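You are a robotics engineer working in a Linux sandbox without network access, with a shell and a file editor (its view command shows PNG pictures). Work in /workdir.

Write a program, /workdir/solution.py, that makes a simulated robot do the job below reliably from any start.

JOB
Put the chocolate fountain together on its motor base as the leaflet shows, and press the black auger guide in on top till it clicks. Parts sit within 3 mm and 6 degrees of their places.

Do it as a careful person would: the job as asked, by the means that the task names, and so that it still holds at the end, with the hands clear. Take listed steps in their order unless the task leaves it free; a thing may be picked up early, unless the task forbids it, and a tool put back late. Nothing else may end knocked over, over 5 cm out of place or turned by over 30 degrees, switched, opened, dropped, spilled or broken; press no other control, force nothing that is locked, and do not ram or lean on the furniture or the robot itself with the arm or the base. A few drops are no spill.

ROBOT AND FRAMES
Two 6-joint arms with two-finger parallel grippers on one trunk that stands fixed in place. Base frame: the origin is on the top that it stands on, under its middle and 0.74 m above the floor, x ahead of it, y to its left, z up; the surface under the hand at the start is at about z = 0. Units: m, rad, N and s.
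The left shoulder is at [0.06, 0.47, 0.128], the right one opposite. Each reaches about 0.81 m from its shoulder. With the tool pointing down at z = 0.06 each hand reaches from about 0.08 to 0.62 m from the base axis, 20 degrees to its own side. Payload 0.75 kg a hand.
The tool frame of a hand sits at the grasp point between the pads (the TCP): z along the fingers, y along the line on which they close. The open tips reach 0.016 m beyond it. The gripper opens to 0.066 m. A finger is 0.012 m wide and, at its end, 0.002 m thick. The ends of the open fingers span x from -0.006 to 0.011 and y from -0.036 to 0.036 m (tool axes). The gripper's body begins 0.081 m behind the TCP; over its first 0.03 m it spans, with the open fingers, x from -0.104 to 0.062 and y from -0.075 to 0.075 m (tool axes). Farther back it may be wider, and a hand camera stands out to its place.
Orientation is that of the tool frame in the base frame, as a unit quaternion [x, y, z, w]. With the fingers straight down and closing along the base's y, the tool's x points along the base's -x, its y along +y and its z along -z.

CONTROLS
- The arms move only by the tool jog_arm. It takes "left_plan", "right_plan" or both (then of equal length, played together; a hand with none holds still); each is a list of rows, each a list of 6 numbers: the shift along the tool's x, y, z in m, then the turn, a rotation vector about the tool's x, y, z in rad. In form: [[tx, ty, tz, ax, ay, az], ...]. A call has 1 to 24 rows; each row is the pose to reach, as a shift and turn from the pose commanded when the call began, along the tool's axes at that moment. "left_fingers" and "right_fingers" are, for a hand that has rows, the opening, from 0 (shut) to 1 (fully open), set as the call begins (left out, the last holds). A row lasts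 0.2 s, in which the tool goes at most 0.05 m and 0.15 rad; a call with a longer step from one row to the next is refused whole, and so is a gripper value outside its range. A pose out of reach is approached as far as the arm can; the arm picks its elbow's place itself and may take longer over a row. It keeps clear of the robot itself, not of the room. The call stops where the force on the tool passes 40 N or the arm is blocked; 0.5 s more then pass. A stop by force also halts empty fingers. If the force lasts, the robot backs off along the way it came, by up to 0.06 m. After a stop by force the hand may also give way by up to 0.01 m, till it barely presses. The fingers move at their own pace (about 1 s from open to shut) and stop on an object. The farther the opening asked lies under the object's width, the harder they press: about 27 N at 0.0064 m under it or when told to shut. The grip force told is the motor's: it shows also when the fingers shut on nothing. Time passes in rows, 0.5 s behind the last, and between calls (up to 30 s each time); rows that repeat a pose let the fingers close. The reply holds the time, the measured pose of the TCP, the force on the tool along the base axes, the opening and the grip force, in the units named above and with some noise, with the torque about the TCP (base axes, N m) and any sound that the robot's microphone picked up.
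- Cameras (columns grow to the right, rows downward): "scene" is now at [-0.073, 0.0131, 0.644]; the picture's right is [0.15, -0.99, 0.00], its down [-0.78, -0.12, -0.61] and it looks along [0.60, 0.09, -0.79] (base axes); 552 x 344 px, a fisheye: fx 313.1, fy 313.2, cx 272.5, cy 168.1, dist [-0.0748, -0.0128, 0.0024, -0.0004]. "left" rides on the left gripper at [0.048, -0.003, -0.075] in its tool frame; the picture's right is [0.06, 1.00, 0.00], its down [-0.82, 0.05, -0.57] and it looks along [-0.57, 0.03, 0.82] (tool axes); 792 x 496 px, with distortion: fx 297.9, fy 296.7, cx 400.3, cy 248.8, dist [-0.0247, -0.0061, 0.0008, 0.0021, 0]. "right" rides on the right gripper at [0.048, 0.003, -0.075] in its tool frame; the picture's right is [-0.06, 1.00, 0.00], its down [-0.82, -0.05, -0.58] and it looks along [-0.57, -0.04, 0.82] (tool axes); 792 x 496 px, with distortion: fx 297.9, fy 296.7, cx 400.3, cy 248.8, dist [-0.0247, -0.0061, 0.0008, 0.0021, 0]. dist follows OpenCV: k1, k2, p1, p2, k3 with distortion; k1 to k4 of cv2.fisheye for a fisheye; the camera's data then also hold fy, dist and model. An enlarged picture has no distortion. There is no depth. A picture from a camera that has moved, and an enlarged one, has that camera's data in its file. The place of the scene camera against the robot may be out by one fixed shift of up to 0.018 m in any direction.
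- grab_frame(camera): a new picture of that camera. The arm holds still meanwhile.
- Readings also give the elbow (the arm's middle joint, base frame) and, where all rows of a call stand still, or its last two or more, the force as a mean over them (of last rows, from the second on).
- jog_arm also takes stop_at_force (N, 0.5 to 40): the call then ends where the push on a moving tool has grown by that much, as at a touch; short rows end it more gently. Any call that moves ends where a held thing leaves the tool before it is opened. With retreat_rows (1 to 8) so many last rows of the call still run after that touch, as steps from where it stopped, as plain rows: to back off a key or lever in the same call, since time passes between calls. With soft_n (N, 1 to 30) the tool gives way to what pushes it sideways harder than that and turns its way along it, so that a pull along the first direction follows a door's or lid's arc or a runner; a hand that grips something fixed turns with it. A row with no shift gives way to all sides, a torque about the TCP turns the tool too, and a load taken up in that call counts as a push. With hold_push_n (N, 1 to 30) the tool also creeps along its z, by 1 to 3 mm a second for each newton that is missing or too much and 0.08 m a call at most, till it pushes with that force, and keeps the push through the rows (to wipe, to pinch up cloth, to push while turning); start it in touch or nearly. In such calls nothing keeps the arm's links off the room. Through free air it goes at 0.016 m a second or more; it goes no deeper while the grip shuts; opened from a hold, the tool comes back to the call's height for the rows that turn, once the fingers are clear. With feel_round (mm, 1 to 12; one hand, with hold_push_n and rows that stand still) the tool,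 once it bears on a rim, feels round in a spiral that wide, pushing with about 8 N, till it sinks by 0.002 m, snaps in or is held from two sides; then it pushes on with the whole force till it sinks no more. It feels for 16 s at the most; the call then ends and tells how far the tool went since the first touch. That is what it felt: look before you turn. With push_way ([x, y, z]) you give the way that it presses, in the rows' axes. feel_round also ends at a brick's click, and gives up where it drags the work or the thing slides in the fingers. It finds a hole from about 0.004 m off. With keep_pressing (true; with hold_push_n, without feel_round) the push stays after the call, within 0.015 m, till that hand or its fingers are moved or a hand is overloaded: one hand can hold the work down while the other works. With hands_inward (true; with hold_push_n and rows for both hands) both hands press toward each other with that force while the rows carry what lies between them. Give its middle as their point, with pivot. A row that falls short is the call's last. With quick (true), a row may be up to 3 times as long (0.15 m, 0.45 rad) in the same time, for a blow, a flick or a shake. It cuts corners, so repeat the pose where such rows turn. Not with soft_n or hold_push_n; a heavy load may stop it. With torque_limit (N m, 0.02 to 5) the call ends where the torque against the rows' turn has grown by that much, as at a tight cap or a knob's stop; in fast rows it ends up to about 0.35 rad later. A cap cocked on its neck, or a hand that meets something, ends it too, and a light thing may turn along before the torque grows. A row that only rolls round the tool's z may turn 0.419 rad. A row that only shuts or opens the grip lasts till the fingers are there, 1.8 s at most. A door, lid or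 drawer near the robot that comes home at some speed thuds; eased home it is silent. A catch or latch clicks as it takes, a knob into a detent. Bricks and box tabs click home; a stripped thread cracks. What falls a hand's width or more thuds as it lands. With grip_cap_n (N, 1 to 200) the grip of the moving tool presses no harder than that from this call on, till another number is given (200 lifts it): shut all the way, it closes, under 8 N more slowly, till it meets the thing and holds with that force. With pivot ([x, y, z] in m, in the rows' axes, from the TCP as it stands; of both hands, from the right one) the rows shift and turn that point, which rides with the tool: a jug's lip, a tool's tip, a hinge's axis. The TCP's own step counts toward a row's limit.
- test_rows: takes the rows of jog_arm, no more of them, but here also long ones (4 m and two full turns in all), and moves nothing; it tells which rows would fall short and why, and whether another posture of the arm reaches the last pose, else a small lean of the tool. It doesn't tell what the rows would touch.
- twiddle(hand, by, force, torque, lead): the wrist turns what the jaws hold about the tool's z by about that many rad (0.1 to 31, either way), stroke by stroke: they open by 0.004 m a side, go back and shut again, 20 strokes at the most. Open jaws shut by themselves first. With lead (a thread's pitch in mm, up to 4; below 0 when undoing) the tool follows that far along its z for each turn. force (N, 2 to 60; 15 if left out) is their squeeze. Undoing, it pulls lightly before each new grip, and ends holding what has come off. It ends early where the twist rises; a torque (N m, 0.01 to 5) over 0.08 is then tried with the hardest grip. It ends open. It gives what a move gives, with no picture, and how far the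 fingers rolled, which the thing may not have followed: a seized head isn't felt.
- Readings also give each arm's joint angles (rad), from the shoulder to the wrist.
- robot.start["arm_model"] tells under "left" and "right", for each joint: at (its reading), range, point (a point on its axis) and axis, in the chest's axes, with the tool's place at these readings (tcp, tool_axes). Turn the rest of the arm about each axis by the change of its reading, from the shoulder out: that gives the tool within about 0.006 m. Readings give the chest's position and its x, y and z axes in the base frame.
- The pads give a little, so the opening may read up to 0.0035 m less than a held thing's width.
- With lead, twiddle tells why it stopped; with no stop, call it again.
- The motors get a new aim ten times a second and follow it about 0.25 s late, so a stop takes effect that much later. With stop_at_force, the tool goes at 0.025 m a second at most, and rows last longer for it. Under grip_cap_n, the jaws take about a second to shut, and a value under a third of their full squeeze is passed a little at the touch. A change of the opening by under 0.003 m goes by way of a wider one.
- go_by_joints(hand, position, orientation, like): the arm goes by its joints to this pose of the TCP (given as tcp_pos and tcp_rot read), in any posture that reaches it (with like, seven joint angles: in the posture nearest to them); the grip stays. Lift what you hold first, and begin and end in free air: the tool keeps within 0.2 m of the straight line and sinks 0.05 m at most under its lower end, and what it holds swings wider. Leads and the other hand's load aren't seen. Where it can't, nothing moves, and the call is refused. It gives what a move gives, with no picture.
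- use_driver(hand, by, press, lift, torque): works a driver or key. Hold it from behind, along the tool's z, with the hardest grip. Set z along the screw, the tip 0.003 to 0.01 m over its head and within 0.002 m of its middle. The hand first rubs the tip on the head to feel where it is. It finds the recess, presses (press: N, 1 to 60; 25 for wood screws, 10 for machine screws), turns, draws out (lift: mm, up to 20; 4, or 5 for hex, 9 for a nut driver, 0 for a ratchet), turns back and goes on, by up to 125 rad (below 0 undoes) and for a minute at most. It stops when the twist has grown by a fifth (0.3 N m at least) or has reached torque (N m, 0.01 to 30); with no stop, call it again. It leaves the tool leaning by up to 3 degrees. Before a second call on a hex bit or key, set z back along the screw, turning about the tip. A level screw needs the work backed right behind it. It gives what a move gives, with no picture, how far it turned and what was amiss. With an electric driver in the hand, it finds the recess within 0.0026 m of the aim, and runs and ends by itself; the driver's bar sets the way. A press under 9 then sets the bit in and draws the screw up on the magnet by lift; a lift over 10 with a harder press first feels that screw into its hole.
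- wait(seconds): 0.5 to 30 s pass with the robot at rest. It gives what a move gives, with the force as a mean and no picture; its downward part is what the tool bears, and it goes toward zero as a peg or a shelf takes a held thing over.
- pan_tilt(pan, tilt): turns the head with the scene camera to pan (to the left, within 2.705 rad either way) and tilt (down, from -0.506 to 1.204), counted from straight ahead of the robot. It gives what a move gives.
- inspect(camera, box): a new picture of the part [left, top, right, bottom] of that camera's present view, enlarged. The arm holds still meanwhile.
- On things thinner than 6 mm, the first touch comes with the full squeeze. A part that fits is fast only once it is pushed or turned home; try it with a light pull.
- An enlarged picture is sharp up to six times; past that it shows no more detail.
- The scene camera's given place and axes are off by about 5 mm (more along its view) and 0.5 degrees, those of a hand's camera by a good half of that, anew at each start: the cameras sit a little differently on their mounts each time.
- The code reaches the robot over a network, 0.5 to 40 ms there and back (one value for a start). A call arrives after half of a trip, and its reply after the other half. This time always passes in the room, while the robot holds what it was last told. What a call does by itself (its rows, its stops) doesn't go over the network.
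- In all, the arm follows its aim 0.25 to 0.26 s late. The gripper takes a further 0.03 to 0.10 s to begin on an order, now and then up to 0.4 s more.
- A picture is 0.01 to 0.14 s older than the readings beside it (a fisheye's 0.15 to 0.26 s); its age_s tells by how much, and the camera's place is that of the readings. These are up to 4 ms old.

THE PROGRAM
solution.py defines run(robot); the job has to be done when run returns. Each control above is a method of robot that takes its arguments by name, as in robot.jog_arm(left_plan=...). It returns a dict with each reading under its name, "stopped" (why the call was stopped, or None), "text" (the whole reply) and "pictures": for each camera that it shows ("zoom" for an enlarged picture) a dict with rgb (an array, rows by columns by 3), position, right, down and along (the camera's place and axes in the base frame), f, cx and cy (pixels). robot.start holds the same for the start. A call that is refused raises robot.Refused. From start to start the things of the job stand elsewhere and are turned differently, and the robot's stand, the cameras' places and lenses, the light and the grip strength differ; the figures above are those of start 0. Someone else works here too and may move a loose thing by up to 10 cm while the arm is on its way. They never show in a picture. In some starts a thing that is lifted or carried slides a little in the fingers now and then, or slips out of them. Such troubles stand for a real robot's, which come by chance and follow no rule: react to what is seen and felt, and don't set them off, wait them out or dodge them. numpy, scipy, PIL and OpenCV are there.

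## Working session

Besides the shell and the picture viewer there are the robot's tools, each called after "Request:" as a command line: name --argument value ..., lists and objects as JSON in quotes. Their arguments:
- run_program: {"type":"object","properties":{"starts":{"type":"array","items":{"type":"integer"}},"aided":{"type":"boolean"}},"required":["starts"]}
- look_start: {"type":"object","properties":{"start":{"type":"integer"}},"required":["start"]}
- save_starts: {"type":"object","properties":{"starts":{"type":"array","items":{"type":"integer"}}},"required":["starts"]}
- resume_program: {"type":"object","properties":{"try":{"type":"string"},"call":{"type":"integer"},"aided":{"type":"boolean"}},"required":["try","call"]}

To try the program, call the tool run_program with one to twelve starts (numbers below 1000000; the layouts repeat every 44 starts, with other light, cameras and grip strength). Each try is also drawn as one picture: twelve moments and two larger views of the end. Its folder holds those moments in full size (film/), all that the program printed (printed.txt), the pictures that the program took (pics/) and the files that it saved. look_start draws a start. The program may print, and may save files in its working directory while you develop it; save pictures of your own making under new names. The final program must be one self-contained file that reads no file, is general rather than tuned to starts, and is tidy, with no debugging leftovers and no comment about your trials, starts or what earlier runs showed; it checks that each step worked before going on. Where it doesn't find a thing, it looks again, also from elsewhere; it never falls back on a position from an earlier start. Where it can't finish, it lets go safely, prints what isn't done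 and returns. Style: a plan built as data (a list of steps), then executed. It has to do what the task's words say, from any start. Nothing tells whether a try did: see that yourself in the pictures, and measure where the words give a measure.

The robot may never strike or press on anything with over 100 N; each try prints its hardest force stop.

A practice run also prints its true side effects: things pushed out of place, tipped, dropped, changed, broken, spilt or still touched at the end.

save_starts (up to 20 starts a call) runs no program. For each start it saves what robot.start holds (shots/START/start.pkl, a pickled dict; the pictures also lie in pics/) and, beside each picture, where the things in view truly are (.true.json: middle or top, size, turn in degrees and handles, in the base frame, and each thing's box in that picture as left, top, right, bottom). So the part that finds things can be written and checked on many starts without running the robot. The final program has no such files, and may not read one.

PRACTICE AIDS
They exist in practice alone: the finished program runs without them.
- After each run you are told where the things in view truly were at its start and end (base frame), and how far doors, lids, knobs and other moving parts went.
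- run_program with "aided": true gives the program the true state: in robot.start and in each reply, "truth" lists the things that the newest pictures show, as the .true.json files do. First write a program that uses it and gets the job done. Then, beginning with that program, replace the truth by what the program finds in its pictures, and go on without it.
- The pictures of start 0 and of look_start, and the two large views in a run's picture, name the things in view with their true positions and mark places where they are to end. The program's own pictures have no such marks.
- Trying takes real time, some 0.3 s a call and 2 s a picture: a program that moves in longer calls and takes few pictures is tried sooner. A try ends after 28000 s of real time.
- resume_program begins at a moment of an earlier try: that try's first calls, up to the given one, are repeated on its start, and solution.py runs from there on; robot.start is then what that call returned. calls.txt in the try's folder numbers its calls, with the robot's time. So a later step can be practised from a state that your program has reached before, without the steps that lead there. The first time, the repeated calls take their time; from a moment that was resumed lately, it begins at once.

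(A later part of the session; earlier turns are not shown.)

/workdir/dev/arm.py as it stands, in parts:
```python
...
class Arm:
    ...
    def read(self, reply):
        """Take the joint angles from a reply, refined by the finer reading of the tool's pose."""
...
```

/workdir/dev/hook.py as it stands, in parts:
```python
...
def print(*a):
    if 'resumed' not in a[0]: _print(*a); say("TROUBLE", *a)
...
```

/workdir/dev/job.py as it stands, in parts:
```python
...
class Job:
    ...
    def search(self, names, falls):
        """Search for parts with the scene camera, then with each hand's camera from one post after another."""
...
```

Request:
run_program --starts '[100,103,104,106,112,117,95,102,90,91,107,108]' --aided true

```text
start 100: the program ran to its end; ended at 587 s after 516 calls; force stops 0; side effects: none; picture: runs/049_start100/film.png
truly, at the start (base frame, m): fountain motor base middle [0.233, -0.016, 0.046], turned -10.0 degrees; fountain basin middle [0.403, 0.274, 0.021], turned -89.0 degrees; auger middle [0.182, 0.271, 0.083], turned -63.0 degrees; fountain column middle [0.375, 0.005, 0.074], turned -159.0 degrees; large tier middle [0.442, -0.311, 0.017], turned -87.0 degrees; medium tier middle [0.421, -0.145, 0.017], turned -90.0 degrees; small tier middle [0.3, -0.275, 0.017], turned -80.0 degrees; crown middle [0.124, -0.199, 0.011], turned -11.0 degrees; auger guide middle [0.374, 0.094, 0.017], turned -153.0 degrees; purple tea tin middle [0.345, -0.44, 0.03], turned -65.0 degrees; green tea tin middle [0.435, -0.44, 0.03], turned -92.0 degrees; leaflet middle [0.619, 0.01, 0.133], turned -90.0 degrees; auger stand middle [0.182, 0.271, 0.015], turned -63.0 degrees; red tea tin middle [0.345, -0.525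, 0.03], turned -74.0 degrees; yellow tea tin middle [0.435, -0.525, 0.03], turned -101.0 degrees; tea scoop middle [0.245, -0.53, 0.009], turned -90.0 degrees
truly, at the end (base frame, m): fountain motor base middle [0.234, -0.016, 0.046], turned -10.0 degrees; fountain basin middle [0.234, -0.016, 0.083], turned -135.0 degrees; auger middle [0.234, -0.016, 0.145], turned 13.0 degrees; fountain column middle [0.234, -0.015, 0.14], turned -143.0 degrees; large tier middle [0.235, -0.015, 0.124], turned -59.0 degrees; medium tier middle [0.234, -0.015, 0.15], turned -47.0 degrees; small tier middle [0.234, -0.015, 0.176], turned -22.0 degrees; crown middle [0.234, -0.015, 0.211], turned 2.0 degrees; auger guide middle [0.234, -0.015, 0.223], turned -171.0 degrees; purple tea tin middle [0.345, -0.44, 0.03], turned -65.0 degrees; green tea tin middle [0.435, -0.44, 0.03], turned -92.0 degrees; auger stand middle [0.18, 0.271, 0.015], turned -63.0 degrees; red tea tin middle [0.345, -0.525, 0.03], turned -74.0 degrees; tea scoop middle [0.245, -0.53, 0.009], turned -90.0 degrees; yellow tea tin middle [0.435, -0.525, 0.03], turned -101.0 degrees; blue tea tin middle [0.345, -0.61, 0.03], turned -83.0 degrees
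Done: all parts sit in their places, and the auger guide has clicked.

start 103: the program ran to its end; ended at 582 s after 535 calls; force stops 0; side effects: none; picture: runs/049_start103/film.png
truly, at the start (base frame, m): fountain motor base middle [0.302, 0.109, 0.046], turned -89.0 degrees; fountain basin middle [0.387, 0.37, 0.021], turned -97.0 degrees; auger middle [0.214, 0.334, 0.083], turned -98.0 degrees; fountain column middle [0.076, 0.094, 0.074], turned 98.0 degrees; large tier middle [0.369, -0.195, 0.017], turned -74.0 degrees; medium tier middle [0.44, -0.015, 0.017], turned -90.0 degrees; small tier middle [0.151, -0.131, 0.017], turned -123.0 degrees; crown middle [0.304, -0.055, 0.011], turned -101.0 degrees; auger guide middle [0.192, 0.18, 0.017], turned -6.0 degrees; auger stand middle [0.214, 0.334, 0.015], turned -98.0 degrees; purple tea tin middle [0.345, -0.34, 0.03], turned -65.0 degrees; leaflet middle [0.619, 0.11, 0.133], turned -90.0 degrees; green tea tin middle [0.435, -0.34, 0.03], turned -92.0 degrees; red tea tin middle [0.345, -0.425, 0.03], turned -74.0 degrees; yellow tea tin middle [0.435, -0.425, 0.03], turned -101.0 degrees; tea scoop middle [0.245, -0.43, 0.009], turned -90.0 degrees
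truly, at the end (base frame, m): fountain motor base middle [0.302, 0.109, 0.046], turned -89.0 degrees; fountain basin middle [0.302, 0.108, 0.083], turned -142.0 degrees; auger middle [0.302, 0.109, 0.145], turned -99.0 degrees; fountain column middle [0.303, 0.109, 0.14], turned 127.0 degrees; large tier middle [0.303, 0.108, 0.124], turned -74.0 degrees; medium tier middle [0.303, 0.109, 0.15], turned -59.0 degrees; small tier middle [0.302, 0.109, 0.176], turned -108.0 degrees; crown middle [0.303, 0.109, 0.211], turned -172.0 degrees; auger guide middle [0.303, 0.109, 0.223], turned -52.0 degrees; purple tea tin middle [0.345, -0.34, 0.03], turned -65.0 degrees; auger stand middle [0.213, 0.335, 0.015], turned -98.0 degrees; red tea tin middle [0.345, -0.425, 0.03], turned -74.0 degrees; green tea tin middle [0.435, -0.34, 0.03], turned -92.0 degrees; yellow tea tin middle [0.435, -0.425, 0.03], turned -101.0 degrees; tea scoop middle [0.245, -0.43, 0.009], turned -90.0 degrees; blue tea tin middle [0.345, -0.51, 0.03], turned -83.0 degrees
Trouble: the left arm didn't get there: stopped in row 8 (left hand): the held thing left the tool; the commanded pose is now the measured one.
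Done: all parts sit in their places, and the auger guide has clicked.

start 104: the program ran to its end; ended at 594 s after 526 calls; force stops 0; side effects: none; picture: runs/049_start104/film.png
truly, at the start (base frame, m): fountain motor base middle [0.351, 0.021, 0.046], turned -94.0 degrees; fountain basin middle [0.397, 0.246, 0.021], turned -87.0 degrees; auger middle [0.234, 0.311, 0.083], turned -97.0 degrees; fountain column middle [0.231, 0.181, 0.074], turned 12.0 degrees; large tier middle [0.419, -0.287, 0.017], turned 81.0 degrees; medium tier middle [0.434, -0.125, 0.017], turned -88.0 degrees; small tier middle [0.123, -0.274, 0.017], turned -60.0 degrees; crown middle [0.197, 0.036, 0.011], turned -112.0 degrees; auger guide middle [0.129, 0.129, 0.017], turned -117.0 degrees; purple tea tin middle [0.345, -0.44, 0.03], turned -65.0 degrees; green tea tin middle [0.435, -0.44, 0.03], turned -92.0 degrees; leaflet middle [0.619, 0.01, 0.133], turned -90.0 degrees; auger stand middle [0.234, 0.311, 0.015], turned -97.0 degrees; red tea tin middle [0.345, -0.525, 0.03], turned -74.0 degrees; yellow tea tin middle [0.435, -0.525, 0.03], turned -101.0 degrees; tea scoop middle [0.245, -0.53, 0.009], turned -90.0 degrees
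truly, at the end (base frame, m): fountain motor base middle [0.351, 0.021, 0.046], turned -94.0 degrees; fountain basin middle [0.351, 0.021, 0.083], turned -117.0 degrees; auger middle [0.351, 0.021, 0.145], turned -90.0 degrees; fountain column middle [0.352, 0.022, 0.14], turned 0.0 degrees; large tier middle [0.351, 0.022, 0.124], turned 102.0 degrees; medium tier middle [0.352, 0.022, 0.15], turned -84.0 degrees; small tier middle [0.352, 0.022, 0.176], turned -161.0 degrees; crown middle [0.352, 0.022, 0.211], turned -138.0 degrees; auger guide middle [0.352, 0.022, 0.223], turned -160.0 degrees; purple tea tin middle [0.345, -0.44, 0.03], turned -65.0 degrees; auger stand middle [0.233, 0.311, 0.015], turned -97.0 degrees; green tea tin middle [0.435, -0.44, 0.03], turned -92.0 degrees; red tea tin middle [0.345, -0.525, 0.03], turned -74.0 degrees; yellow tea tin middle [0.435, -0.525, 0.03], turned -101.0 degrees; tea scoop middle [0.245, -0.53, 0.009], turned -90.0 degrees; blue tea tin middle [0.345, -0.61, 0.03], turned -83.0 degrees
Done: all parts sit in their places, and the auger guide has clicked.

start 106: the program ran to its end; ended at 595 s after 519 calls; force stops 0; side effects: none; picture: runs/049_start106/film.png
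truly, at the start (base frame, m): fountain motor base middle [0.261, 0.021, 0.046], turned 70.0 degrees; fountain basin middle [0.392, 0.339, 0.021], turned -89.0 degrees; auger middle [0.203, 0.409, 0.083], turned -109.0 degrees; fountain column middle [0.065, 0.204, 0.074], turned 138.0 degrees; large tier middle [0.432, -0.194, 0.017], turned -86.0 degrees; medium tier middle [0.436, 0.001, 0.017], turned -85.0 degrees; small tier middle [0.289, -0.161, 0.017], turned -178.0 degrees; crown middle [0.394, 0.186, 0.011], turned 10.0 degrees; auger guide middle [0.101, -0.105, 0.017], turned -61.0 degrees; black tea tin middle [0.435, -0.51, 0.03], turned -110.0 degrees; yellow tea tin middle [0.435, -0.425, 0.03], turned -101.0 degrees; blue tea tin middle [0.345, -0.51, 0.03], turned -83.0 degrees; red tea tin middle [0.345, -0.425, 0.03], turned -74.0 degrees; green tea tin middle [0.435, -0.34, 0.03], turned -92.0 degrees; purple tea tin middle [0.345, -0.34, 0.03], turned -65.0 degrees; tea scoop middle [0.245, -0.43, 0.009], turned -90.0 degrees
truly, at the end (base frame, m): fountain motor base middle [0.261, 0.022, 0.046], turned 70.0 degrees; fountain basin middle [0.262, 0.022, 0.083], turned -133.0 degrees; auger middle [0.261, 0.022, 0.145], turned -131.0 degrees; fountain column middle [0.262, 0.022, 0.14], turned 123.0 degrees; large tier middle [0.262, 0.023, 0.124], turned -58.0 degrees; medium tier middle [0.262, 0.022, 0.15], turned -121.0 degrees; small tier middle [0.262, 0.022, 0.176], turned 180.0 degrees; crown middle [0.262, 0.022, 0.211], turned -39.0 degrees; auger guide middle [0.262, 0.022, 0.223], turned -32.0 degrees; purple tea tin middle [0.345, -0.34, 0.03], turned -65.0 degrees; red tea tin middle [0.345, -0.425, 0.03], turned -74.0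 degrees; green tea tin middle [0.435, -0.34, 0.03], turned -92.0 degrees; tea scoop middle [0.245, -0.43, 0.009], turned -90.0 degrees; yellow tea tin middle [0.435, -0.425, 0.03], turned -101.0 degrees; auger stand middle [0.203, 0.409, 0.015], turned -109.0 degrees; blue tea tin middle [0.345, -0.51, 0.03], turned -83.0 degrees
Trouble: the small tier isn't where it was.
Done: all parts sit in their places, and the auger guide has clicked.

start 112: the program ran to its end; ended at 771 s after 648 calls; force stops 0; side effects: none; picture: runs/049_start112/film.png
truly, at the start (base frame, m): fountain motor base middle [0.332, 0.12, 0.046], turned 14.0 degrees; fountain basin middle [0.417, 0.409, 0.021], turned -86.0 degrees; auger middle [0.181, 0.342, 0.083], turned -105.0 degrees; fountain column middle [0.089, 0.154, 0.074], turned 100.0 degrees; large tier middle [0.471, -0.26, 0.017], turned -97.0 degrees; medium tier middle [0.42, -0.049, 0.017], turned -85.0 degrees; small tier middle [0.259, -0.232, 0.017], turned -92.0 degrees; crown middle [0.161, 0.025, 0.011], turned 30.0 degrees; auger guide middle [0.304, -0.024, 0.017], turned 71.0 degrees; purple tea tin middle [0.345, -0.39, 0.03], turned -65.0 degrees; leaflet middle [0.616, 0.061, 0.133], turned -90.0 degrees; green tea tin middle [0.435, -0.39, 0.03], turned -92.0 degrees; auger stand middle [0.181, 0.342, 0.015], turned -105.0 degrees; red tea tin middle [0.345, -0.475, 0.03], turned -74.0 degrees; yellow tea tin middle [0.435, -0.475, 0.03], turned -101.0 degrees; tea scoop middle [0.245, -0.48, 0.009], turned -90.0 degrees
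truly, at the end (base frame, m): fountain motor base middle [0.332, 0.12, 0.046], turned 14.0 degrees; fountain basin middle [0.332, 0.12, 0.083], turned -129.0 degrees; auger middle [0.332, 0.12, 0.145], turned 82.0 degrees; fountain column middle [0.332, 0.119, 0.14], turned -153.0 degrees; large tier middle [0.332, 0.12, 0.124], turned 10.0 degrees; medium tier middle [0.332, 0.119, 0.15], turned -116.0 degrees; small tier middle [0.333, 0.119, 0.176], turned -75.0 degrees; crown middle [0.333, 0.119, 0.211], turned 28.0 degrees; auger guide middle [0.332, 0.119, 0.223], turned -9.0 degrees; purple tea tin middle [0.345, -0.39, 0.03], turned -65.0 degrees; green tea tin middle [0.435, -0.39, 0.03], turned -92.0 degrees; auger stand middle [0.177, 0.334, 0.015], turned -108.0 degrees; red tea tin middle [0.345, -0.475, 0.03], turned -74.0 degrees; yellow tea tin middle [0.435, -0.475, 0.03], turned -101.0 degrees; tea scoop middle [0.245, -0.48, 0.009], turned -90.0 degrees; blue tea tin middle [0.345, -0.56, 0.03], turned -83.0 degrees
Trouble: the fingers missed the auger.
Trouble: the fingers missed the auger.
Trouble: the auger has slipped out.
Done: all parts sit in their places, and the auger guide has clicked.

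start 117: the program ran to its end; ended at 534 s after 472 calls; force stops 0; side effects: none; picture: runs/049_start117/film.png
truly, at the start (base frame, m): fountain motor base middle [0.339, 0.041, 0.046], turned -99.0 degrees; fountain basin middle [0.387, 0.255, 0.021], turned -90.0 degrees; auger middle [0.092, 0.22, 0.083], turned -110.0 degrees; fountain column middle [0.193, -0.026, 0.074], turned -177.0 degrees; large tier middle [0.428, -0.275, 0.017], turned -91.0 degrees; medium tier middle [0.44, -0.115, 0.017], turned -90.0 degrees; small tier middle [0.287, -0.335, 0.017], turned 85.0 degrees; crown middle [0.111, -0.065, 0.011], turned 11.0 degrees; auger guide middle [0.28, -0.088, 0.017], turned -82.0 degrees; leaflet middle [0.619, 0.01, 0.133], turned -90.0 degrees; purple tea tin middle [0.345, -0.44, 0.03], turned -65.0 degrees; auger stand middle [0.092, 0.22, 0.015], turned -110.0 degrees; green tea tin middle [0.435, -0.44, 0.03], turned -92.0 degrees; red tea tin middle [0.345, -0.525, 0.03], turned -74.0 degrees; tea scoop middle [0.245, -0.53, 0.009], turned -90.0 degrees; yellow tea tin middle [0.435, -0.525, 0.03], turned -101.0 degrees
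truly, at the end (base frame, m): fountain motor base middle [0.339, 0.041, 0.046], turned -99.0 degrees; fountain basin middle [0.34, 0.041, 0.083], turned -121.0 degrees; fountain column middle [0.34, 0.042, 0.14], turned -161.0 degrees; large tier middle [0.34, 0.041, 0.124], turned -45.0 degrees; medium tier middle [0.34, 0.042, 0.15], turned -59.0 degrees; small tier middle [0.341, 0.041, 0.176], turned -138.0 degrees; crown middle [0.34, 0.042, 0.211], turned 88.0 degrees; auger guide middle [0.34, 0.042, 0.223], turned -65.0 degrees; purple tea tin middle [0.345, -0.44, 0.03], turned -65.0 degrees; green tea tin middle [0.435, -0.44, 0.03], turned -92.0 degrees; red tea tin middle [0.345, -0.525, 0.03], turned -74.0 degrees; yellow tea tin middle [0.435, -0.525, 0.03], turned -101.0 degrees; tea scoop middle [0.245, -0.53, 0.009], turned -90.0 degrees; blue tea tin middle [0.345, -0.61, 0.03], turned -83.0 degrees; auger stand middle [0.092, 0.217, 0.015], turned -110.0 degrees; black tea tin middle [0.435, -0.61, 0.03], turned -110.0 degrees
Done: all parts sit in their places, and the auger guide has clicked.

start 95: the program ran to its end; ended at 558 s after 495 calls; force stops 0; side effects: none; picture: runs/049_start95/film.png
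truly, at the start (base frame, m): fountain motor base middle [0.183, -0.067, 0.046], turned -163.0 degrees; fountain basin middle [0.381, 0.229, 0.021], turned -91.0 degrees; auger middle [0.177, 0.242, 0.083], turned -57.0 degrees; fountain column middle [0.186, 0.117, 0.074], turned -132.0 degrees; large tier middle [0.409, -0.3, 0.017], turned 104.0 degrees; medium tier middle [0.441, -0.107, 0.017], turned -82.0 degrees; small tier middle [0.176, -0.337, 0.017], turned -1.0 degrees; crown middle [0.047, -0.156, 0.011], turned -88.0 degrees; auger guide middle [0.227, -0.236, 0.017], turned 101.0 degrees; purple tea tin middle [0.345, -0.44, 0.03], turned -65.0 degrees; red tea tin middle [0.345, -0.525, 0.03], turned -74.0 degrees; green tea tin middle [0.435, -0.44, 0.03], turned -92.0 degrees; tea scoop middle [0.245, -0.53, 0.009], turned -90.0 degrees; yellow tea tin middle [0.435, -0.525, 0.03], turned -101.0 degrees; blue tea tin middle [0.345, -0.61, 0.03], turned -83.0 degrees; black tea tin middle [0.435, -0.61, 0.03], turned -110.0 degrees
truly, at the end (base frame, m): fountain motor base middle [0.183, -0.067, 0.046], turned -163.0 degrees; fountain basin middle [0.183, -0.068, 0.083], turned -138.0 degrees; fountain column middle [0.184, -0.067, 0.14], turned -135.0 degrees; large tier middle [0.184, -0.067, 0.124], turned 152.0 degrees; medium tier middle [0.184, -0.067, 0.15], turned -49.0 degrees; small tier middle [0.184, -0.067, 0.176], turned -14.0 degrees; crown middle [0.184, -0.067, 0.211], turned 110.0 degrees; auger guide middle [0.184, -0.067, 0.223], turned 148.0 degrees; purple tea tin middle [0.345, -0.44, 0.03], turned -65.0 degrees; red tea tin middle [0.345, -0.525, 0.03], turned -74.0 degrees; green tea tin middle [0.435, -0.44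, 0.03], turned -92.0 degrees; auger stand middle [0.176, 0.243, 0.015], turned -57.0 degrees; tea scoop middle [0.245, -0.53, 0.009], turned -90.0 degrees; yellow tea tin middle [0.435, -0.525, 0.03], turned -101.0 degrees; blue tea tin middle [0.345, -0.61, 0.03], turned -83.0 degrees; black tea tin middle [0.435, -0.61, 0.03], turned -110.0 degrees
Done: all parts sit in their places, and the auger guide has clicked.

start 102: the program ran to its end; ended at 631 s after 546 calls; force stops 0; side effects: none; picture: runs/049_start102/film.png
truly, at the start (base frame, m): fountain motor base middle [0.344, 0.176, 0.046], turned 5.0 degrees; fountain basin middle [0.385, 0.395, 0.021], turned -87.0 degrees; auger middle [0.209, 0.365, 0.083], turned -107.0 degrees; fountain column middle [0.137, 0.136, 0.074], turned -56.0 degrees; large tier middle [0.347, -0.247, 0.017], turned -71.0 degrees; medium tier middle [0.368, -0.003, 0.017], turned -118.0 degrees; small tier middle [0.103, -0.267, 0.017], turned 3.0 degrees; crown middle [0.125, -0.062, 0.011], turned 77.0 degrees; auger guide middle [0.246, 0.006, 0.017], turned -67.0 degrees; leaflet middle [0.569, 0.06, 0.133], turned -90.0 degrees; auger stand middle [0.209, 0.365, 0.015], turned -107.0 degrees; purple tea tin middle [0.295, -0.39, 0.03], turned -65.0 degrees; green tea tin middle [0.385, -0.39, 0.03], turned -92.0 degrees; red tea tin middle [0.295, -0.475, 0.03], turned -74.0 degrees; yellow tea tin middle [0.385, -0.475, 0.03], turned -101.0 degrees
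truly, at the end (base frame, m): fountain motor base middle [0.344, 0.176, 0.046], turned 5.0 degrees; fountain basin middle [0.344, 0.176, 0.083], turned -124.0 degrees; auger middle [0.344, 0.176, 0.145], turned -101.0 degrees; fountain column middle [0.344, 0.176, 0.14], turned -31.0 degrees; large tier middle [0.344, 0.175, 0.124], turned -37.0 degrees; medium tier middle [0.344, 0.175, 0.15], turned -98.0 degrees; small tier middle [0.344, 0.175, 0.176], turned 37.0 degrees; crown middle [0.344, 0.175, 0.211], turned 112.0 degrees; auger guide middle [0.344, 0.176, 0.223], turned -34.0 degrees; purple tea tin middle [0.295, -0.39, 0.03], turned -65.0 degrees; auger stand middle [0.208, 0.365, 0.015], turned -107.0 degrees; green tea tin middle [0.385, -0.39, 0.03], turned -92.0 degrees; red tea tin middle [0.295, -0.475, 0.03], turned -74.0 degrees; yellow tea tin middle [0.385, -0.475, 0.03], turned -101.0 degrees; tea scoop middle [0.195, -0.48, 0.009], turned -90.0 degrees; blue tea tin middle [0.295, -0.56, 0.03], turned -83.0 degrees
Done: all parts sit in their places, and the auger guide has clicked.

start 90: the program ran to its end; ended at 596 s after 506 calls; force stops 0; side effects: none; picture: runs/049_start90/film.png
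truly, at the start (base frame, m): fountain motor base middle [0.37, 0.057, 0.046], turned 84.0 degrees; fountain basin middle [0.405, 0.26, 0.021], turned -90.0 degrees; auger middle [0.116, 0.252, 0.083], turned -111.0 degrees; fountain column middle [0.141, 0.023, 0.074], turned 159.0 degrees; large tier middle [0.402, -0.285, 0.017], turned -103.0 degrees; medium tier middle [0.413, -0.104, 0.017], turned -90.0 degrees; small tier middle [0.133, -0.301, 0.017], turned 97.0 degrees; crown middle [0.248, -0.166, 0.011], turned -164.0 degrees; auger guide middle [0.228, 0.014, 0.017], turned 66.0 degrees; purple tea tin middle [0.345, -0.44, 0.03], turned -65.0 degrees; green tea tin middle [0.435, -0.44, 0.03], turned -92.0 degrees; auger stand middle [0.116, 0.252, 0.015], turned -111.0 degrees; leaflet middle [0.617, -0.005, 0.133], turned -90.0 degrees; red tea tin middle [0.345, -0.525, 0.03], turned -74.0 degrees; yellow tea tin middle [0.435, -0.525, 0.03], turned -101.0 degrees; tea scoop middle [0.245, -0.53, 0.009], turned -90.0 degrees
truly, at the end (base frame, m): fountain motor base middle [0.37, 0.057, 0.046], turned 84.0 degrees; fountain basin middle [0.371, 0.057, 0.083], turned -116.0 degrees; fountain column middle [0.371, 0.057, 0.14], turned -175.0 degrees; large tier middle [0.371, 0.058, 0.124], turned -65.0 degrees; medium tier middle [0.371, 0.057, 0.15], turned -81.0 degrees; small tier middle [0.372, 0.057, 0.176], turned -26.0 degrees; crown middle [0.371, 0.057, 0.211], turned -151.0 degrees; auger guide middle [0.371, 0.057, 0.223], turned 23.0 degrees; purple tea tin middle [0.345, -0.44, 0.03], turned -65.0 degrees; green tea tin middle [0.435, -0.44, 0.03], turned -92.0 degrees; red tea tin middle [0.345, -0.525, 0.03], turned -74.0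 degrees; yellow tea tin middle [0.435, -0.525, 0.03], turned -101.0 degrees; tea scoop middle [0.245, -0.53, 0.009], turned -90.0 degrees; auger stand middle [0.117, 0.252, 0.015], turned -111.0 degrees; blue tea tin middle [0.345, -0.61, 0.03], turned -83.0 degrees; black tea tin middle [0.435, -0.61, 0.03], turned -110.0 degrees
Done: all parts sit in their places, and the auger guide has clicked.

start 91: the program ran to its end; ended at 567 s after 502 calls; force stops 0; side effects: none; picture: runs/049_start91/film.png
truly, at the start (base frame, m): fountain motor base middle [0.223, 0.036, 0.046], turned 176.0 degrees; fountain basin middle [0.383, 0.26, 0.021], turned -87.0 degrees; auger middle [0.164, 0.197, 0.083], turned -112.0 degrees; fountain column middle [0.381, 0.01, 0.074], turned -124.0 degrees; large tier middle [0.497, -0.316, 0.017], turned -11.0 degrees; medium tier middle [0.413, -0.122, 0.017], turned -94.0 degrees; small tier middle [0.272, -0.251, 0.017], turned 114.0 degrees; crown middle [0.041, -0.138, 0.011], turned 175.0 degrees; auger guide middle [0.269, -0.122, 0.017], turned -78.0 degrees; purple tea tin middle [0.345, -0.44, 0.03], turned -65.0 degrees; green tea tin middle [0.435, -0.44, 0.03], turned -92.0 degrees; auger stand middle [0.164, 0.197, 0.015], turned -112.0 degrees; red tea tin middle [0.345, -0.525, 0.03], turned -74.0 degrees; leaflet middle [0.619, 0.01, 0.133], turned -90.0 degrees; yellow tea tin middle [0.435, -0.525, 0.03], turned -101.0 degrees; tea scoop middle [0.245, -0.53, 0.009], turned -90.0 degrees
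truly, at the end (base frame, m): fountain motor base middle [0.224, 0.036, 0.046], turned 176.0 degrees; fountain basin middle [0.224, 0.036, 0.083], turned -116.0 degrees; fountain column middle [0.225, 0.036, 0.14], turned -141.0 degrees; large tier middle [0.225, 0.036, 0.124], turned 32.0 degrees; medium tier middle [0.225, 0.036, 0.15], turned -83.0 degrees; small tier middle [0.225, 0.036, 0.176], turned 129.0 degrees; crown middle [0.225, 0.036, 0.211], turned -155.0 degrees; auger guide middle [0.225, 0.036, 0.223], turned -51.0 degrees; purple tea tin middle [0.345, -0.44, 0.03], turned -65.0 degrees; green tea tin middle [0.435, -0.44, 0.03], turned -92.0 degrees; red tea tin middle [0.345, -0.525, 0.03], turned -74.0 degrees; auger stand middle [0.163, 0.197, 0.015], turned -112.0 degrees; tea scoop middle [0.245, -0.53, 0.009], turned -90.0 degrees; yellow tea tin middle [0.435, -0.525, 0.03], turned -101.0 degrees; blue tea tin middle [0.345, -0.61, 0.03], turned -83.0 degrees; black tea tin middle [0.435, -0.61, 0.03], turned -110.0 degrees
Done: all parts sit in their places, and the auger guide has clicked.

start 107: the program ran to its end; ended at 656 s after 547 calls; force stops 0; side effects: none; picture: runs/049_start107/film.png
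truly, at the start (base frame, m): fountain motor base middle [0.3, 0.08, 0.046], turned -76.0 degrees; fountain basin middle [0.337, 0.335, 0.021], turned -95.0 degrees; auger middle [0.153, 0.289, 0.083], turned -106.0 degrees; fountain column middle [0.048, 0.331, 0.074], turned 13.0 degrees; large tier middle [0.42, -0.247, 0.017], turned -95.0 degrees; medium tier middle [0.365, -0.085, 0.017], turned -88.0 degrees; small tier middle [0.236, -0.237, 0.017], turned 9.0 degrees; crown middle [0.233, -0.064, 0.011], turned -99.0 degrees; auger guide middle [0.157, -0.025, 0.017], turned -28.0 degrees; yellow tea tin middle [0.385, -0.475, 0.03], turned -101.0 degrees; green tea tin middle [0.385, -0.39, 0.03], turned -92.0 degrees; black tea tin middle [0.385, -0.56, 0.03], turned -110.0 degrees; red tea tin middle [0.295, -0.475, 0.03], turned -74.0 degrees; purple tea tin middle [0.295, -0.39, 0.03], turned -65.0 degrees; blue tea tin middle [0.295, -0.56, 0.03], turned -83.0 degrees; leaflet middle [0.569, 0.06, 0.133], turned -90.0 degrees
truly, at the end (base frame, m): fountain motor base middle [0.3, 0.08, 0.046], turned -76.0 degrees; fountain basin middle [0.3, 0.08, 0.083], turned -110.0 degrees; auger middle [0.3, 0.08, 0.145], turned -59.0 degrees; fountain column middle [0.301, 0.081, 0.14], turned -104.0 degrees; large tier middle [0.3, 0.08, 0.124], turned -59.0 degrees; medium tier middle [0.301, 0.081, 0.15], turned -73.0 degrees; small tier middle [0.301, 0.081, 0.176], turned 31.0 degrees; crown middle [0.301, 0.08, 0.211], turned 174.0 degrees; auger guide middle [0.301, 0.081, 0.223], turned -10.0 degrees; purple tea tin middle [0.295, -0.39, 0.03], turned -65.0 degrees; green tea tin middle [0.385, -0.39, 0.03], turned -92.0 degrees; red tea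 tin middle [0.295, -0.475, 0.03], turned -74.0 degrees; yellow tea tin middle [0.385, -0.475, 0.03], turned -101.0 degrees; auger stand middle [0.153, 0.289, 0.015], turned -106.0 degrees; tea scoop middle [0.195, -0.48, 0.009], turned -90.0 degrees; blue tea tin middle [0.295, -0.56, 0.03], turned -83.0 degrees
Trouble: the basin isn't where it was.
Done: all parts sit in their places, and the auger guide has clicked.

start 108: the program ran to its end; ended at 531 s after 475 calls; force stops 0; side effects: none; picture: runs/049_start108/film.png
truly, at the start (base frame, m): fountain motor base middle [0.251, -0.026, 0.046], turned -111.0 degrees; fountain basin middle [0.402, 0.249, 0.021], turned -89.0 degrees; auger middle [0.2, 0.288, 0.083], turned -109.0 degrees; fountain column middle [0.237, 0.141, 0.074], turned -105.0 degrees; large tier middle [0.406, -0.277, 0.017], turned 2.0 degrees; medium tier middle [0.443, -0.107, 0.017], turned -92.0 degrees; small tier middle [0.069, -0.186, 0.017], turned -16.0 degrees; crown middle [0.281, -0.356, 0.011], turned -103.0 degrees; auger guide middle [0.381, 0.063, 0.017], turned 71.0 degrees; auger stand middle [0.2, 0.288, 0.015], turned -109.0 degrees; purple tea tin middle [0.345, -0.44, 0.03], turned -65.0 degrees; leaflet middle [0.619, 0.01, 0.133], turned -90.0 degrees; green tea tin middle [0.435, -0.44, 0.03], turned -92.0 degrees; red tea tin middle [0.345, -0.525, 0.03], turned -74.0 degrees; yellow tea tin middle [0.435, -0.525, 0.03], turned -101.0 degrees; tea scoop middle [0.245, -0.53, 0.009], turned -90.0 degrees
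truly, at the end (base frame, m): fountain motor base middle [0.251, -0.026, 0.046], turned -111.0 degrees; fountain basin middle [0.251, -0.026, 0.083], turned -136.0 degrees; auger middle [0.251, -0.026, 0.145], turned -58.0 degrees; fountain column middle [0.252, -0.026, 0.14], turned -102.0 degrees; large tier middle [0.252, -0.026, 0.124], turned 33.0 degrees; medium tier middle [0.252, -0.026, 0.15], turned -75.0 degrees; small tier middle [0.252, -0.026, 0.176], turned 18.0 degrees; crown middle [0.251, -0.026, 0.211], turned -85.0 degrees; auger guide middle [0.252, -0.026, 0.223], turned 89.0 degrees; purple tea tin middle [0.345, -0.44, 0.03], turned -65.0 degrees; green tea tin middle [0.435, -0.44, 0.03], turned -92.0 degrees; auger stand middle [0.199, 0.289, 0.015], turned -109.0 degrees; red tea tin middle [0.345, -0.525, 0.03], turned -74.0 degrees; tea scoop middle [0.245, -0.53, 0.009], turned -90.0 degrees; yellow tea tin middle [0.435, -0.525, 0.03], turned -101.0 degrees; blue tea tin middle [0.345, -0.61, 0.03], turned -83.0 degrees
Done: all parts sit in their places, and the auger guide has clicked.
```

```bash
cd /workdir/runs; python3 - <<'E'
import glob,re
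for f in sorted(glob.glob('049*/dbg.txt')):
    L=open(f).read().split('\n')
    for i,l in enumerate(L):
        if 'move auger ' in l and 'guide' not in l:
            seg=L[i:i+60]; 
            k=next((j for j,x in enumerate(seg) if 'fingers' in x and ' 0.000' in x),None)
            if k is None: continue
            pads=next((x for x in seg[k:k+8] if 'pads at' in x or 'TROUBLE' in x),'')
            print(f.split('/')[0], l.split('lean')[1], seg[k].split('gap')[1], pads[6:70])
E
grep -n -A16 'move auger [0-9]' 049_start112/dbg.txt | cut -c1-170; cd ..; ./sum.py 049 | cut -c1-330
```

```text
049_start100  40  [8.2] pads at [1.0 -2.4 134.8] up 1.000
049_start102  24  [4.5]  pads at [2.5 1.5 134.7] up 1.000
049_start103  32  [8.3]  pads at [1.6 0.8 132.9] up 1.000
049_start104  40  [8.4]  pads at [0.6 -0.0 133.7] up 1.000
049_start106  24  [8.3] pads at [2.3 2.5 133.6] up 1.000
049_start107  48  [8.4]  pads at [-0.5 -0.8 133.8] up 1.000
049_start108  40  [8.4] pads at [2.1 -0.1 134.5] up 1.000
049_start112  40  [2.0] OUBLE Trouble: the fingers missed the auger.
049_start112  24  [0.0] ROUBLE Trouble: the fingers missed the auger.
049_start112  -90  [24.6] ROUBLE Trouble: the auger has slipped out.
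049_start112  -82  [4.7]  pads at [-1.6 -0.5 138.5] up 0.004
049_start117  48  [4.6]  pads at [-0.5 -0.9 135.7] up 1.000
049_start90  56  [8.4]  pads at [0.3 0.1 131.5] up 1.000
049_start91  48  [8.4] pads at [-0.9 -0.9 134.4] up 1.000
049_start95  32  [4.5]  pads at [-0.5 -2.1 135.3] up 1.000
73:c81 move auger 0.36 left [-0.14 -1.10 2.50 -0.56 1.31 0.94] [-0.92 -0.17 1.75 0.04 0.86 -0.06] [0 0 60] lean 40
74-c82   left travel miss [3.4 -0.3 -3.0 6.1 -2.4] F [1.7 -0.2 2.4] gap [65.9]
75-c83   aim_at gauge moved [0.7 0.1 -0.9] F [1.7 -0.2 2.4] [2.1 1.6 3.1] dt 0.7
76-c85   gauge 3 [1.3 5.3 4.6 3.3 1.0 1.0] q [-0.13 -1.11 2.49 -0.59 1.31 0.90] lead [4.9 1.3 -8.5 -9.8 2.5 0.8]
77-c86   creep [-0.0 0.0 -0.2] [0.2 -0.3 1.4]
78-c87 #46 look_before_grip auger score 0.75 n127 moved [-0.3 -4.2 -2.7 -8.6 0.8]
79-c88   fingers left 0.036 gap [35.9]
80-c89   left bring miss [2.3 0.9 -0.4 6.3 0.0] F [0.6 -0.5 2.8] gap [35.9]
81-c91 #47 look_before_grip auger score 0.79 n243 moved [-0.7 0.6 0.4 7.0 3.5]
82-c92   left approach miss [-1.7 -0.5 -1.5 -4.0 -1.9] F [-1.8 0.6 2.4] gap [35.9]
83-c94 #48 look_before_grip auger score 0.75 n328 moved [-0.1 -0.2 0.1 0.6 -0.4]
84-c95 MOVED auger [0.181, 0.342, 0.083] [0.179, 0.346, 0.083] tilt 4
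85-c95   fingers left 0.000 gap [2.0]
86-c95 TROUBLE Trouble: the fingers missed the auger.
87-c95 ===== again state_95 real 184s cpu 13s {'left': '[-12 5 1 45 4 32]', 'right': '[26 -6 -2 -132 44 12]'}
88-c97 MOVED auger [0.179, 0.346, 0.083] [0.18, 0.348, 0.133] tilt 4
89-c97   left rise miss [-0.3 -1.5 2.6 -8.9 1.6] F [-1.7 2.0 -3.8] gap [2.0]
--
116:c120 move auger 0.14 left [-0.27 -0.53 2.20 -0.17 1.08 0.41] [-0.91 0.01 1.45 0.01 1.26 -0.02] [0 0 60] lean 24
117-c121   left travel miss [1.3 -2.9 -0.7 -6.9 0.4] F [3.6 0.3 2.0] gap [65.5]
118-c122   aim_at gauge moved [-0.0 -0.1 -0.1] F [3.6 0.3 2.0] [3.7 -0.5 1.2] dt 0.7
119-c124   gauge 3 [1.8 8.1 4.6 3.9 1.0 1.6] q [-0.25 -0.55 2.21 -0.21 1.08 0.39] lead [-2.0 -2.6 -14.1 -0.9 0.5 -6.2]
120-c126 #69 look_before_grip auger score 0.79 n244 moved [0.7 0.7 -0.5 1.1 2.2]
121-c127   fingers left 0.036 gap [35.5]
122-c128   left bring miss [-0.6 0.4 -1.3 3.0 -0.5] F [0.2 1.4 2.6] gap [35.5]
123-c130 #70 look_before_grip auger score 0.75 n323 moved [-0.2 -0.0 -0.1 0.1 0.6]
124-c131   left approach miss [-0.2 0.6 0.6 3.5 -2.7] F [-0.2 -0.8 2.8] gap [35.5]
125-c133 #71 look_before_grip auger score 0.73 n378 moved [-0.1 0.0 0.0 1.2 0.8]
126-c134 MOVED auger [0.316, 0.367, 0.071] [0.249, 0.381, 0.013] tilt 90
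127-c134   fingers left 0.000 gap [0.0]
128-c134 TROUBLE Trouble: the fingers missed the auger.
129-c134 ===== again state_134 real 250s cpu 18s {'left': '[-11 4 0 45 2 31]', 'right': '[27 -8 -4 -133 45 15]'}
130-c136   left rise miss [0.1 -0.9 -1.1 -3.4 7.5] F [0.3 1.0 -3.3] gap [0.0]
131-c137   left travel miss [-0.5 0.7 1.5 1.5 -4.8] F [-3.9 -1.3 -3.2] gap [0.0]
132-c138   fingers left 0.066 gap [65.9]
--
153:c156 move auger 1.47 left [-0.41 -0.42 2.38 0.00 1.19 -0.23] [-0.19 0.12 1.91 0.00 1.10 -0.00] [0 0 91] lean -90
154-c157   left travel miss [-2.5 2.3 -1.2 6.3 14.6] F [4.3 -2.2 0.2] gap [65.9]
155-c158   aim_at gauge moved [-0.7 0.3 1.0] F [4.3 -2.2 0.2] [4.0 -0.9 0.1] dt 0.7
156-c160   gauge 3 [2.0 6.8 5.0 2.5 1.9 2.6] q [-0.41 -0.43 2.37 -0.04 1.18 -0.26] lead [-0.8 -9.3 -5.4 -0.6 -3.4 -2.0]
157-c162 #92 look_before_grip auger score 0.68 n379 moved [-0.5 -1.6 1.2 -1.3 -6.8]
158-c163   fingers left 0.054 gap [55.0]
159-c164   left bring miss [0.1 -0.0 0.5 2.5 0.1] F [0.7 -0.1 3.1] gap [55.0]
160-c166 #93 look_before_grip auger score 0.71 n440 moved [-0.1 -0.5 -0.0 0.2 1.1]
161-c167   left approach miss [-0.6 0.3 -0.8 1.7 4.1] F [1.4 -1.5 3.6] gap [55.0]
162-c169 #94 look_before_grip auger score 0.72 n435 moved [-0.3 0.0 -0.0 -0.0 -0.2]
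163-c170   fingers left 0.000 gap [24.6]
164-c171 MOVED auger stand [0.181, 0.342, 0.015] [0.177, 0.334, 0.015] tilt 0
165-c171   left pick miss [0.9 1.3 -1.1 -2.9 4.5] F [1.3 0.2 -4.1] gap [16.8]
166-c172 TROUBLE Trouble: the auger has slipped out.
167-c172 ===== again state_172 real 415s cpu 84s {'left': '[-11 4 1 47 2 29]', 'right': '[27 -8 -4 -133 45 15]'}
168-c174 MOVED auger [0.25, 0.381, 0.107] [0.28, 0.342, 0.013] tilt 90
169-c174 TEXT heard: thud
--
196:c197 move auger 2.81 left [-0.22 -0.72 2.40 -0.40 1.29 -0.04] [-0.45 0.41 1.44 -1.33 1.86 -1.23] [0 0 154] lean -82
197-c198   left travel miss [1.4 -1.8 0.3 -3.2 4.4] F [3.3 1.6 3.2] gap [65.5]
198-c199   aim_at gauge moved [-0.5 -0.7 -0.1] F [3.3 1.6 3.2] [1.8 2.3 1.2] dt 0.7
199-c201   gauge 3 [6.4 1.0 9.6 4.0 1.8 4.3] q [-0.21 -0.73 2.41 -0.44 1.28 -0.08] lead [3.1 -6.4 -13.5 -2.0 4.9 1.7]
200-c203 #116 look_before_grip auger score 0.66 n330 moved [0.0 -0.8 1.0 -1.4 -10.6]
201-c204   fingers left 0.036 gap [35.5]
202-c205   left bring miss [-0.3 1.3 -2.4 5.6 3.2] F [0.1 -0.1 3.6] gap [35.5]
203-c207 #117 look_before_grip auger score 0.70 n382 moved [-0.7 -1.4 0.5 0.3 2.3]
204-c208   left approach miss [0.1 0.2 -0.1 -0.8 -3.4] F [-3.6 4.8 12.9] gap [35.5]
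205-c210 #118 look_before_grip auger score 0.71 n370 moved [-0.2 -0.4 0.1 0.0 0.3]
206-c211 MOVED auger [0.28, 0.342, 0.013] [0.284, 0.342, 0.014] tilt 90
207-c211   fingers left 0.000 gap [4.7]
208-c212   left pick miss [-0.5 -1.9 0.0 -10.2 -6.2] F [0.9 0.2 -4.1] gap [4.7]
209-c214 #119 check_grip auger score 0.64 n60 moved [4.0 -0.5 0.8 -0.6 -3.7]
210-c214   pads at [-1.6 -0.5 138.5] up 0.004
211-c215   left travel miss [-1.0 0.2 0.7 -0.1 1.0] F [-7.3 3.4 -0.9] gap [4.7]
212-c216   aim_at gauge moved [0.1 -0.4 1.0] F [-7.3 3.4 -0.9] [-4.8 2.6 -1.5] dt 0.7
049_start100 basin L p1 0.58 0.7/0.0/6 | auger L p1 0.54 0.6/0.3/3 | colum R p3 0.60 0.6/0.1/2 | large R p1 0.61 0.3/-0.1/6 | mediu R p2 0.70 0.2/0.1/5 | small R p1 0.76 0.4/0.2/4 | crown L p1 0.68 0.2/-0.1/6 | guide L p1 0.55 0.1/0.1/3
      c182 MOVED auger [0.231, -0.017, 0.145] [0.233, -0.013, 0.145] tilt 2
      c508 TEXT heard: snap
      c516 TROUBLE Done: all parts sit in their places, and the auger guide has clicked.
      c516 END real 1147s
049_start102 basin L p2f1 0.54 0.1/-0.3/3 | auger L p1 0.57 0.4/0.2/2 | colum L p3 0.55 1.0/-0.4/3 | large RL p1 0.54 0.7/0.3/3 | mediu L p2 0.69 0.7/0.1/3 | small L p1 0.68 0.7/0.2/3 | crown L p1 0.66 0.2/-0.1/7 | guide L p1 0.51 0.5/0.3/7
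      c195 MOVED auger [0.342, 0.178, 0.146] [0.345, 0.175, 0.145] tilt 1
      c538 TEXT heard: snap
      c546 TROUBLE Done: all parts sit in their places, and the auger guide has clicked.
      c546 END real 1219s
049_start103 basin L p0 0.71  | again L p1 0.56 0.9/-0.4/6 | auger L p1 0.58 0.5/0.3/3 | colum L p3 0.54 0.3/-0.2/5 | large L p2 0.64 0.6/0.2/2 | mediu R p2 0.70 0.6/0.0/3 | small L p1 0.68 0.4/0.2/5 | crown L p1 0.64 0.2/-0.1/6 | guide L p1 0.52 0.1/0.2/7
      c43 STOPPED jog_arm stopped in row 8 (left hand): the held thing left the tool
      c44 TROUBLE Trouble: the left arm didn't get there: stopped in row 8 (left hand): the held thing left the tool; the commanded pose is now the measured one.
      c527 TEXT heard: snap
      c535 TROUBLE Done: all parts sit in their places, and the auger guide has clicked.
      c535 END real 1152s
049_start104 basin L p1 0.56 0.2/-0.9/4 | auger L p1 0.63 0.4/0.1/1 | colum R p3 0.56 0.6/-0.2/4 | large R p1 0.63 0.5/-0.0/2 | mediu R p2 0.66 0.4/0.1/3 | small R p1 0.65 0.7/0.2/2 | crown L p1 0.62 0.5/-0.1/1 | guide R p1 0.49 0.2/0.3/9
      c518 TEXT heard: snap
      c526 TROUBLE Done: all parts sit in their places, and the auger guide has clicked.
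      c526 END real 1148s
049_start106 basin L p1 0.65 0.7/-1.0/6 | auger L p1 0.56 0.6/0.2/2 | colum R p3 0.55 1.0/-0.4/5 | large R p2 0.62 0.7/-0.4/4 | mediu R p2f1 0.67 0.3/0.3/1 | small R p0 0.10  | again R p1 0.75 0.2/0.2/3 | crown L p1 0.64 0.8/-0.2/7 | guide L p1 0.57 0.4/0.2/7
      c342 MOVED small tier [0.289, -0.161, 0.017] [0.19, -0.168, 0.017] tilt 0
      c347 TROUBLE Trouble: the small tier isn't where it was.
      c511 TEXT heard: snap
      c519 TROUBLE Done: all parts sit in their places, and the auger guide has clicked.
      c519 END real 1192s
049_start107 basin L p0 0.13  | again L p2f1 0.59 0.5/-0.5/5 | auger L p1 0.60 0.2/0.2/1 | colum L p3 0.55 0.4/-0.2/5 | large R p2f1 0.66 0.5/-0.5/5 | mediu R p2f1 0.70 0.8/0.1/5 | small L p1 0.67 0.4/0.1/2 | crown L p1 0.62 0.3/-0.1/2 | guide L p1 0.57 0.2/0.2/6
      c31 MOVED fountain basin [0.337, 0.335, 0.021] [0.313, 0.263, 0.021] tilt 0
      c36 TROUBLE Trouble: the basin isn't where it was.
      c539 TEXT heard: snap
      c547 TROUBLE Done: all parts sit in their places, and the auger guide has clicked.
      c547 END real 1295s
049_start108 basin L p1 0.67 0.5/-0.8/10 | auger L p1 0.60 0.6/0.2/1 | colum R p3 0.64 1.2/-0.4/5 | large R p1 0.64 0.3/-0.1/7 | mediu R p1 0.75 0.6/-0.1/10 | small L p1 0.76 0.4/0.2/6 | crown R p1 0.67 0.3/-0.1/3 | guide L p1 0.63 0.1/0.1/2
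      c172 MOVED auger [0.252, -0.026, 0.145] [0.248, -0.026, 0.145] tilt 2
      c187 MOVED auger [0.251, -0.028, 0.146] [0.251, -0.024, 0.145] tilt 2
      c467 TEXT heard: snap
      c475 TROUBLE Done: all parts sit in their places, and the auger guide has clicked.
      c475 END real 1069s
049_start112 basin L p1 0.52 2.2/1.2/11 | auger L p0 0.75  | again L p0 0.73  | again L p0 0.68  | again L p1 0.52 0.6/0.2/2 | colum L p3 0.58 0.8/-0.2/4 | large R p2 0.53 0.9/-0.8/6 | mediu L p1 0.69 0.5/0.1/2 | small L p2f1 0.63 0.3/0.1/4 | crown L p1 0.66 0.6/-0.1/3 | guide L p1 0.59 0.5/0.2/12
      c95 MOVED auger [0.181, 0.342, 0.083] [0.179, 0.346, 0.083] tilt 4
      c95 TROUBLE Trouble: the fingers missed the auger.
      c97 MOVED auger [0.179, 0.346, 0.083] [0.18, 0.348, 0.133] tilt 4
      c98 MOVED auger [0.18, 0.348, 0.133] [0.317, 0.366, 0.206] tilt 3
      c99 MOVED auger [0.317, 0.366, 0.206] [0.316, 0.367, 0.071] tilt 0
      c99 TEXT heard: thud
      c134 MOVED auger [0.316, 0.367, 0.071] [0.249, 0.381, 0.013] tilt 90
      c134 TROUBLE Trouble: the fingers missed the auger.
      c171 MOVED auger stand [0.181, 0.342, 0.015] [0.177, 0.334, 0.015] tilt 0
      c172 TROUBLE Trouble: the auger has slipped out.
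      c174 MOVED auger [0.25, 0.381, 0.107] [0.28, 0.342, 0.013] tilt 90
      c174 TEXT heard: thud
      c211 MOVED auger [0.28, 0.342, 0.013] [0.284, 0.342, 0.014] tilt 90
      c640 TEXT heard: snap
      c648 TROUBLE Done: all parts sit in their places, and the auger guide has clicked.
      c648 END real 1561s
049_start117 basin L p1 0.58 0.6/-0.9/7 | auger R p1 0.60 0.8/0.2/1 | colum L p3 0.58 0.3/-0.0/5 | large R p2 0.65 0.3/-0.2/3 | mediu R p1 0.71 0.4/0.1/0 | small R p1 0.67 0.6/0.1/1 | crown L p1 0.65 1.0/-0.1/5 | guide R p1 0.61 0.7/0.2/2
      c40 MOVED fountain basin [0.387, 0.255, 0.021] [0.385, 0.259, 0.021] tilt 0
      c191 MOVED auger [0.339, 0.043, 0.148] [0.34, 0.04, 0.145] tilt 0
      c464 TEXT heard: snap
      c472 TROUBLE Done: all parts sit in their places, and the auger guide has clicked.
      c472 END real 1068s
049_start90 basin L p1 0.50 0.3/-0.6/2 | auger R p1 0.61 0.3/-0.1/4 | colum L p3 0.54 0.7/-0.3/3 | large R p2 0.58 1.0/-0.3/3 | mediu R p1 0.60 0.9/0.3/3 | small R p2f1 0.67 0.1/0.1/3 | crown L p1 0.63 0.6/-0.1/2 | guide L p1 0.50 0.2/0.2/6
      c40 MOVED fountain basin [0.405, 0.26, 0.021] [0.403, 0.264, 0.021] tilt 0
      c498 TEXT heard: snap
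      c506 TROUBLE Done: all parts sit in their places, and the auger guide has clicked.
      c506 END real 1152s
049_start91 basin L p1 0.60 0.6/-0.2/7 | auger R p1 0.54 0.2/0.2/2 | colum L p3 0.66 1.2/-0.1/2 | large R p1 0.66 0.4/-0.5/4 | mediu R p2 0.75 0.4/0.2/2 | small R p1 0.80 0.7/0.1/3 | crown L p1 0.65 0.7/0.0/4 | guide R p1 0.62 0.6/0.2/2
      c207 MOVED auger [0.223, 0.038, 0.145] [0.224, 0.034, 0.145] tilt 1
      c494 TEXT heard: snap
      c502 TROUBLE Done: all parts sit in their places, and the auger guide has clicked.
      c502 END real 1133s
049_start95 basin L p1 0.61 0.4/-1.1/12 | auger L p1 0.57 0.2/0.2/1 | colum R p3 0.63 1.0/-0.4/5 | large R p1 0.59 0.4/0.2/7 | mediu R p1 0.67 0.5/0.1/5 | small R p1 0.69 0.1/0.1/2 | crown R p1 0.62 0.3/-0.1/2 | guide R p1 0.48 0.5/0.2/11
      c487 TEXT heard: snap
      c495 TROUBLE Done: all parts sit in their places, and the auger guide has clicked.
      c495 END real 1097s
```

```bash
cd /workdir/runs; python3 - <<'E'
import glob,re
G={'basin':12,'auger':134.5,'column':122,'large tier':27.5,'medium tier':27.5,'small tier':27.5,'crown':15.5,'auger guide':22}
for f in sorted(glob.glob('0[2-4]*/dbg.txt')):
    L=open(f).read().split('\n'); part=None; zs=[]; rec=[]
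    for l in L:
        m=re.search(r' move (.*?) [\d.]+ (left|right)',l)
        if m:
            part=m[1]; zs=[]; rec.append((part,zs))
        m=re.search(r'pads at \[(\S+) (\S+) (\S+)\] up (\S+)',l)
        if m and part and float(m[4])>0.9: zs.append(round(float(m[3])-G[part],1))
        if part and ('left the tool' in l and 'STOPPED' in l or 'slipped out' in l or 'slid too far' in l): zs.append(l.split()[0]+(' out' if 'slid ' not in l else ' far'))
    for p,z in rec:
        if any(isinstance(x,str) or x>2.6 for x in z): print(f.split('/')[0],p,z)
E
```

```text
024_start10 basin ['c43 out']
026_start10 basin ['c43 out']
026_start10 large tier ['c290 out', 'c294 out']
026_start16 medium tier ['c328 out']
026_start16 crown ['c467 out']
028_start16 medium tier [0.1, 7.2]
028_start16 small tier [-0.2, 5.3]
028_start25 crown ['c414 out']
028_start26 large tier [-0.1, 3.7]
028_start26 crown [0.0, 3.9]
028_start27 basin [3.3, 3.1]
031_start1 basin ['c46 out']
031_start1 column ['c309 out']
031_start2 auger [4.0]
034_start46 basin [1.3, 4.0]
034_start46 column [-1.5, 5.1]
034_start46 medium tier ['c335 out']
034_start49 column [-1.6, 5.2]
034_start49 large tier ['c236 out']
034_start49 large tier [0.3, 4.7]
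034_start49 medium tier [-1.2, 9.1]
034_start50 large tier [0.1, 0.3, 'c250 out']
034_start50 medium tier [-1.1, 'c291 out']
034_start51 large tier [0.8, 3.1]
034_start51 crown [-2.0, 'c456 out']
035_start50 medium tier ['c427 out']
035_start50 medium tier ['c792 out']
046_start52 large tier [0.6, 3.7]
046_start54 small tier [-0.5, 3.2]
046_start55 small tier [0.2, 7.1]
046_start56 small tier [-0.8, 4.7]
046_start56 auger guide [-0.8, 3.2]
046_start59 large tier ['c225 out']
049_start103 basin ['c43 out']
049_start112 auger ['c172 out']
049_start90 auger guide [4.0, 4.3]
```

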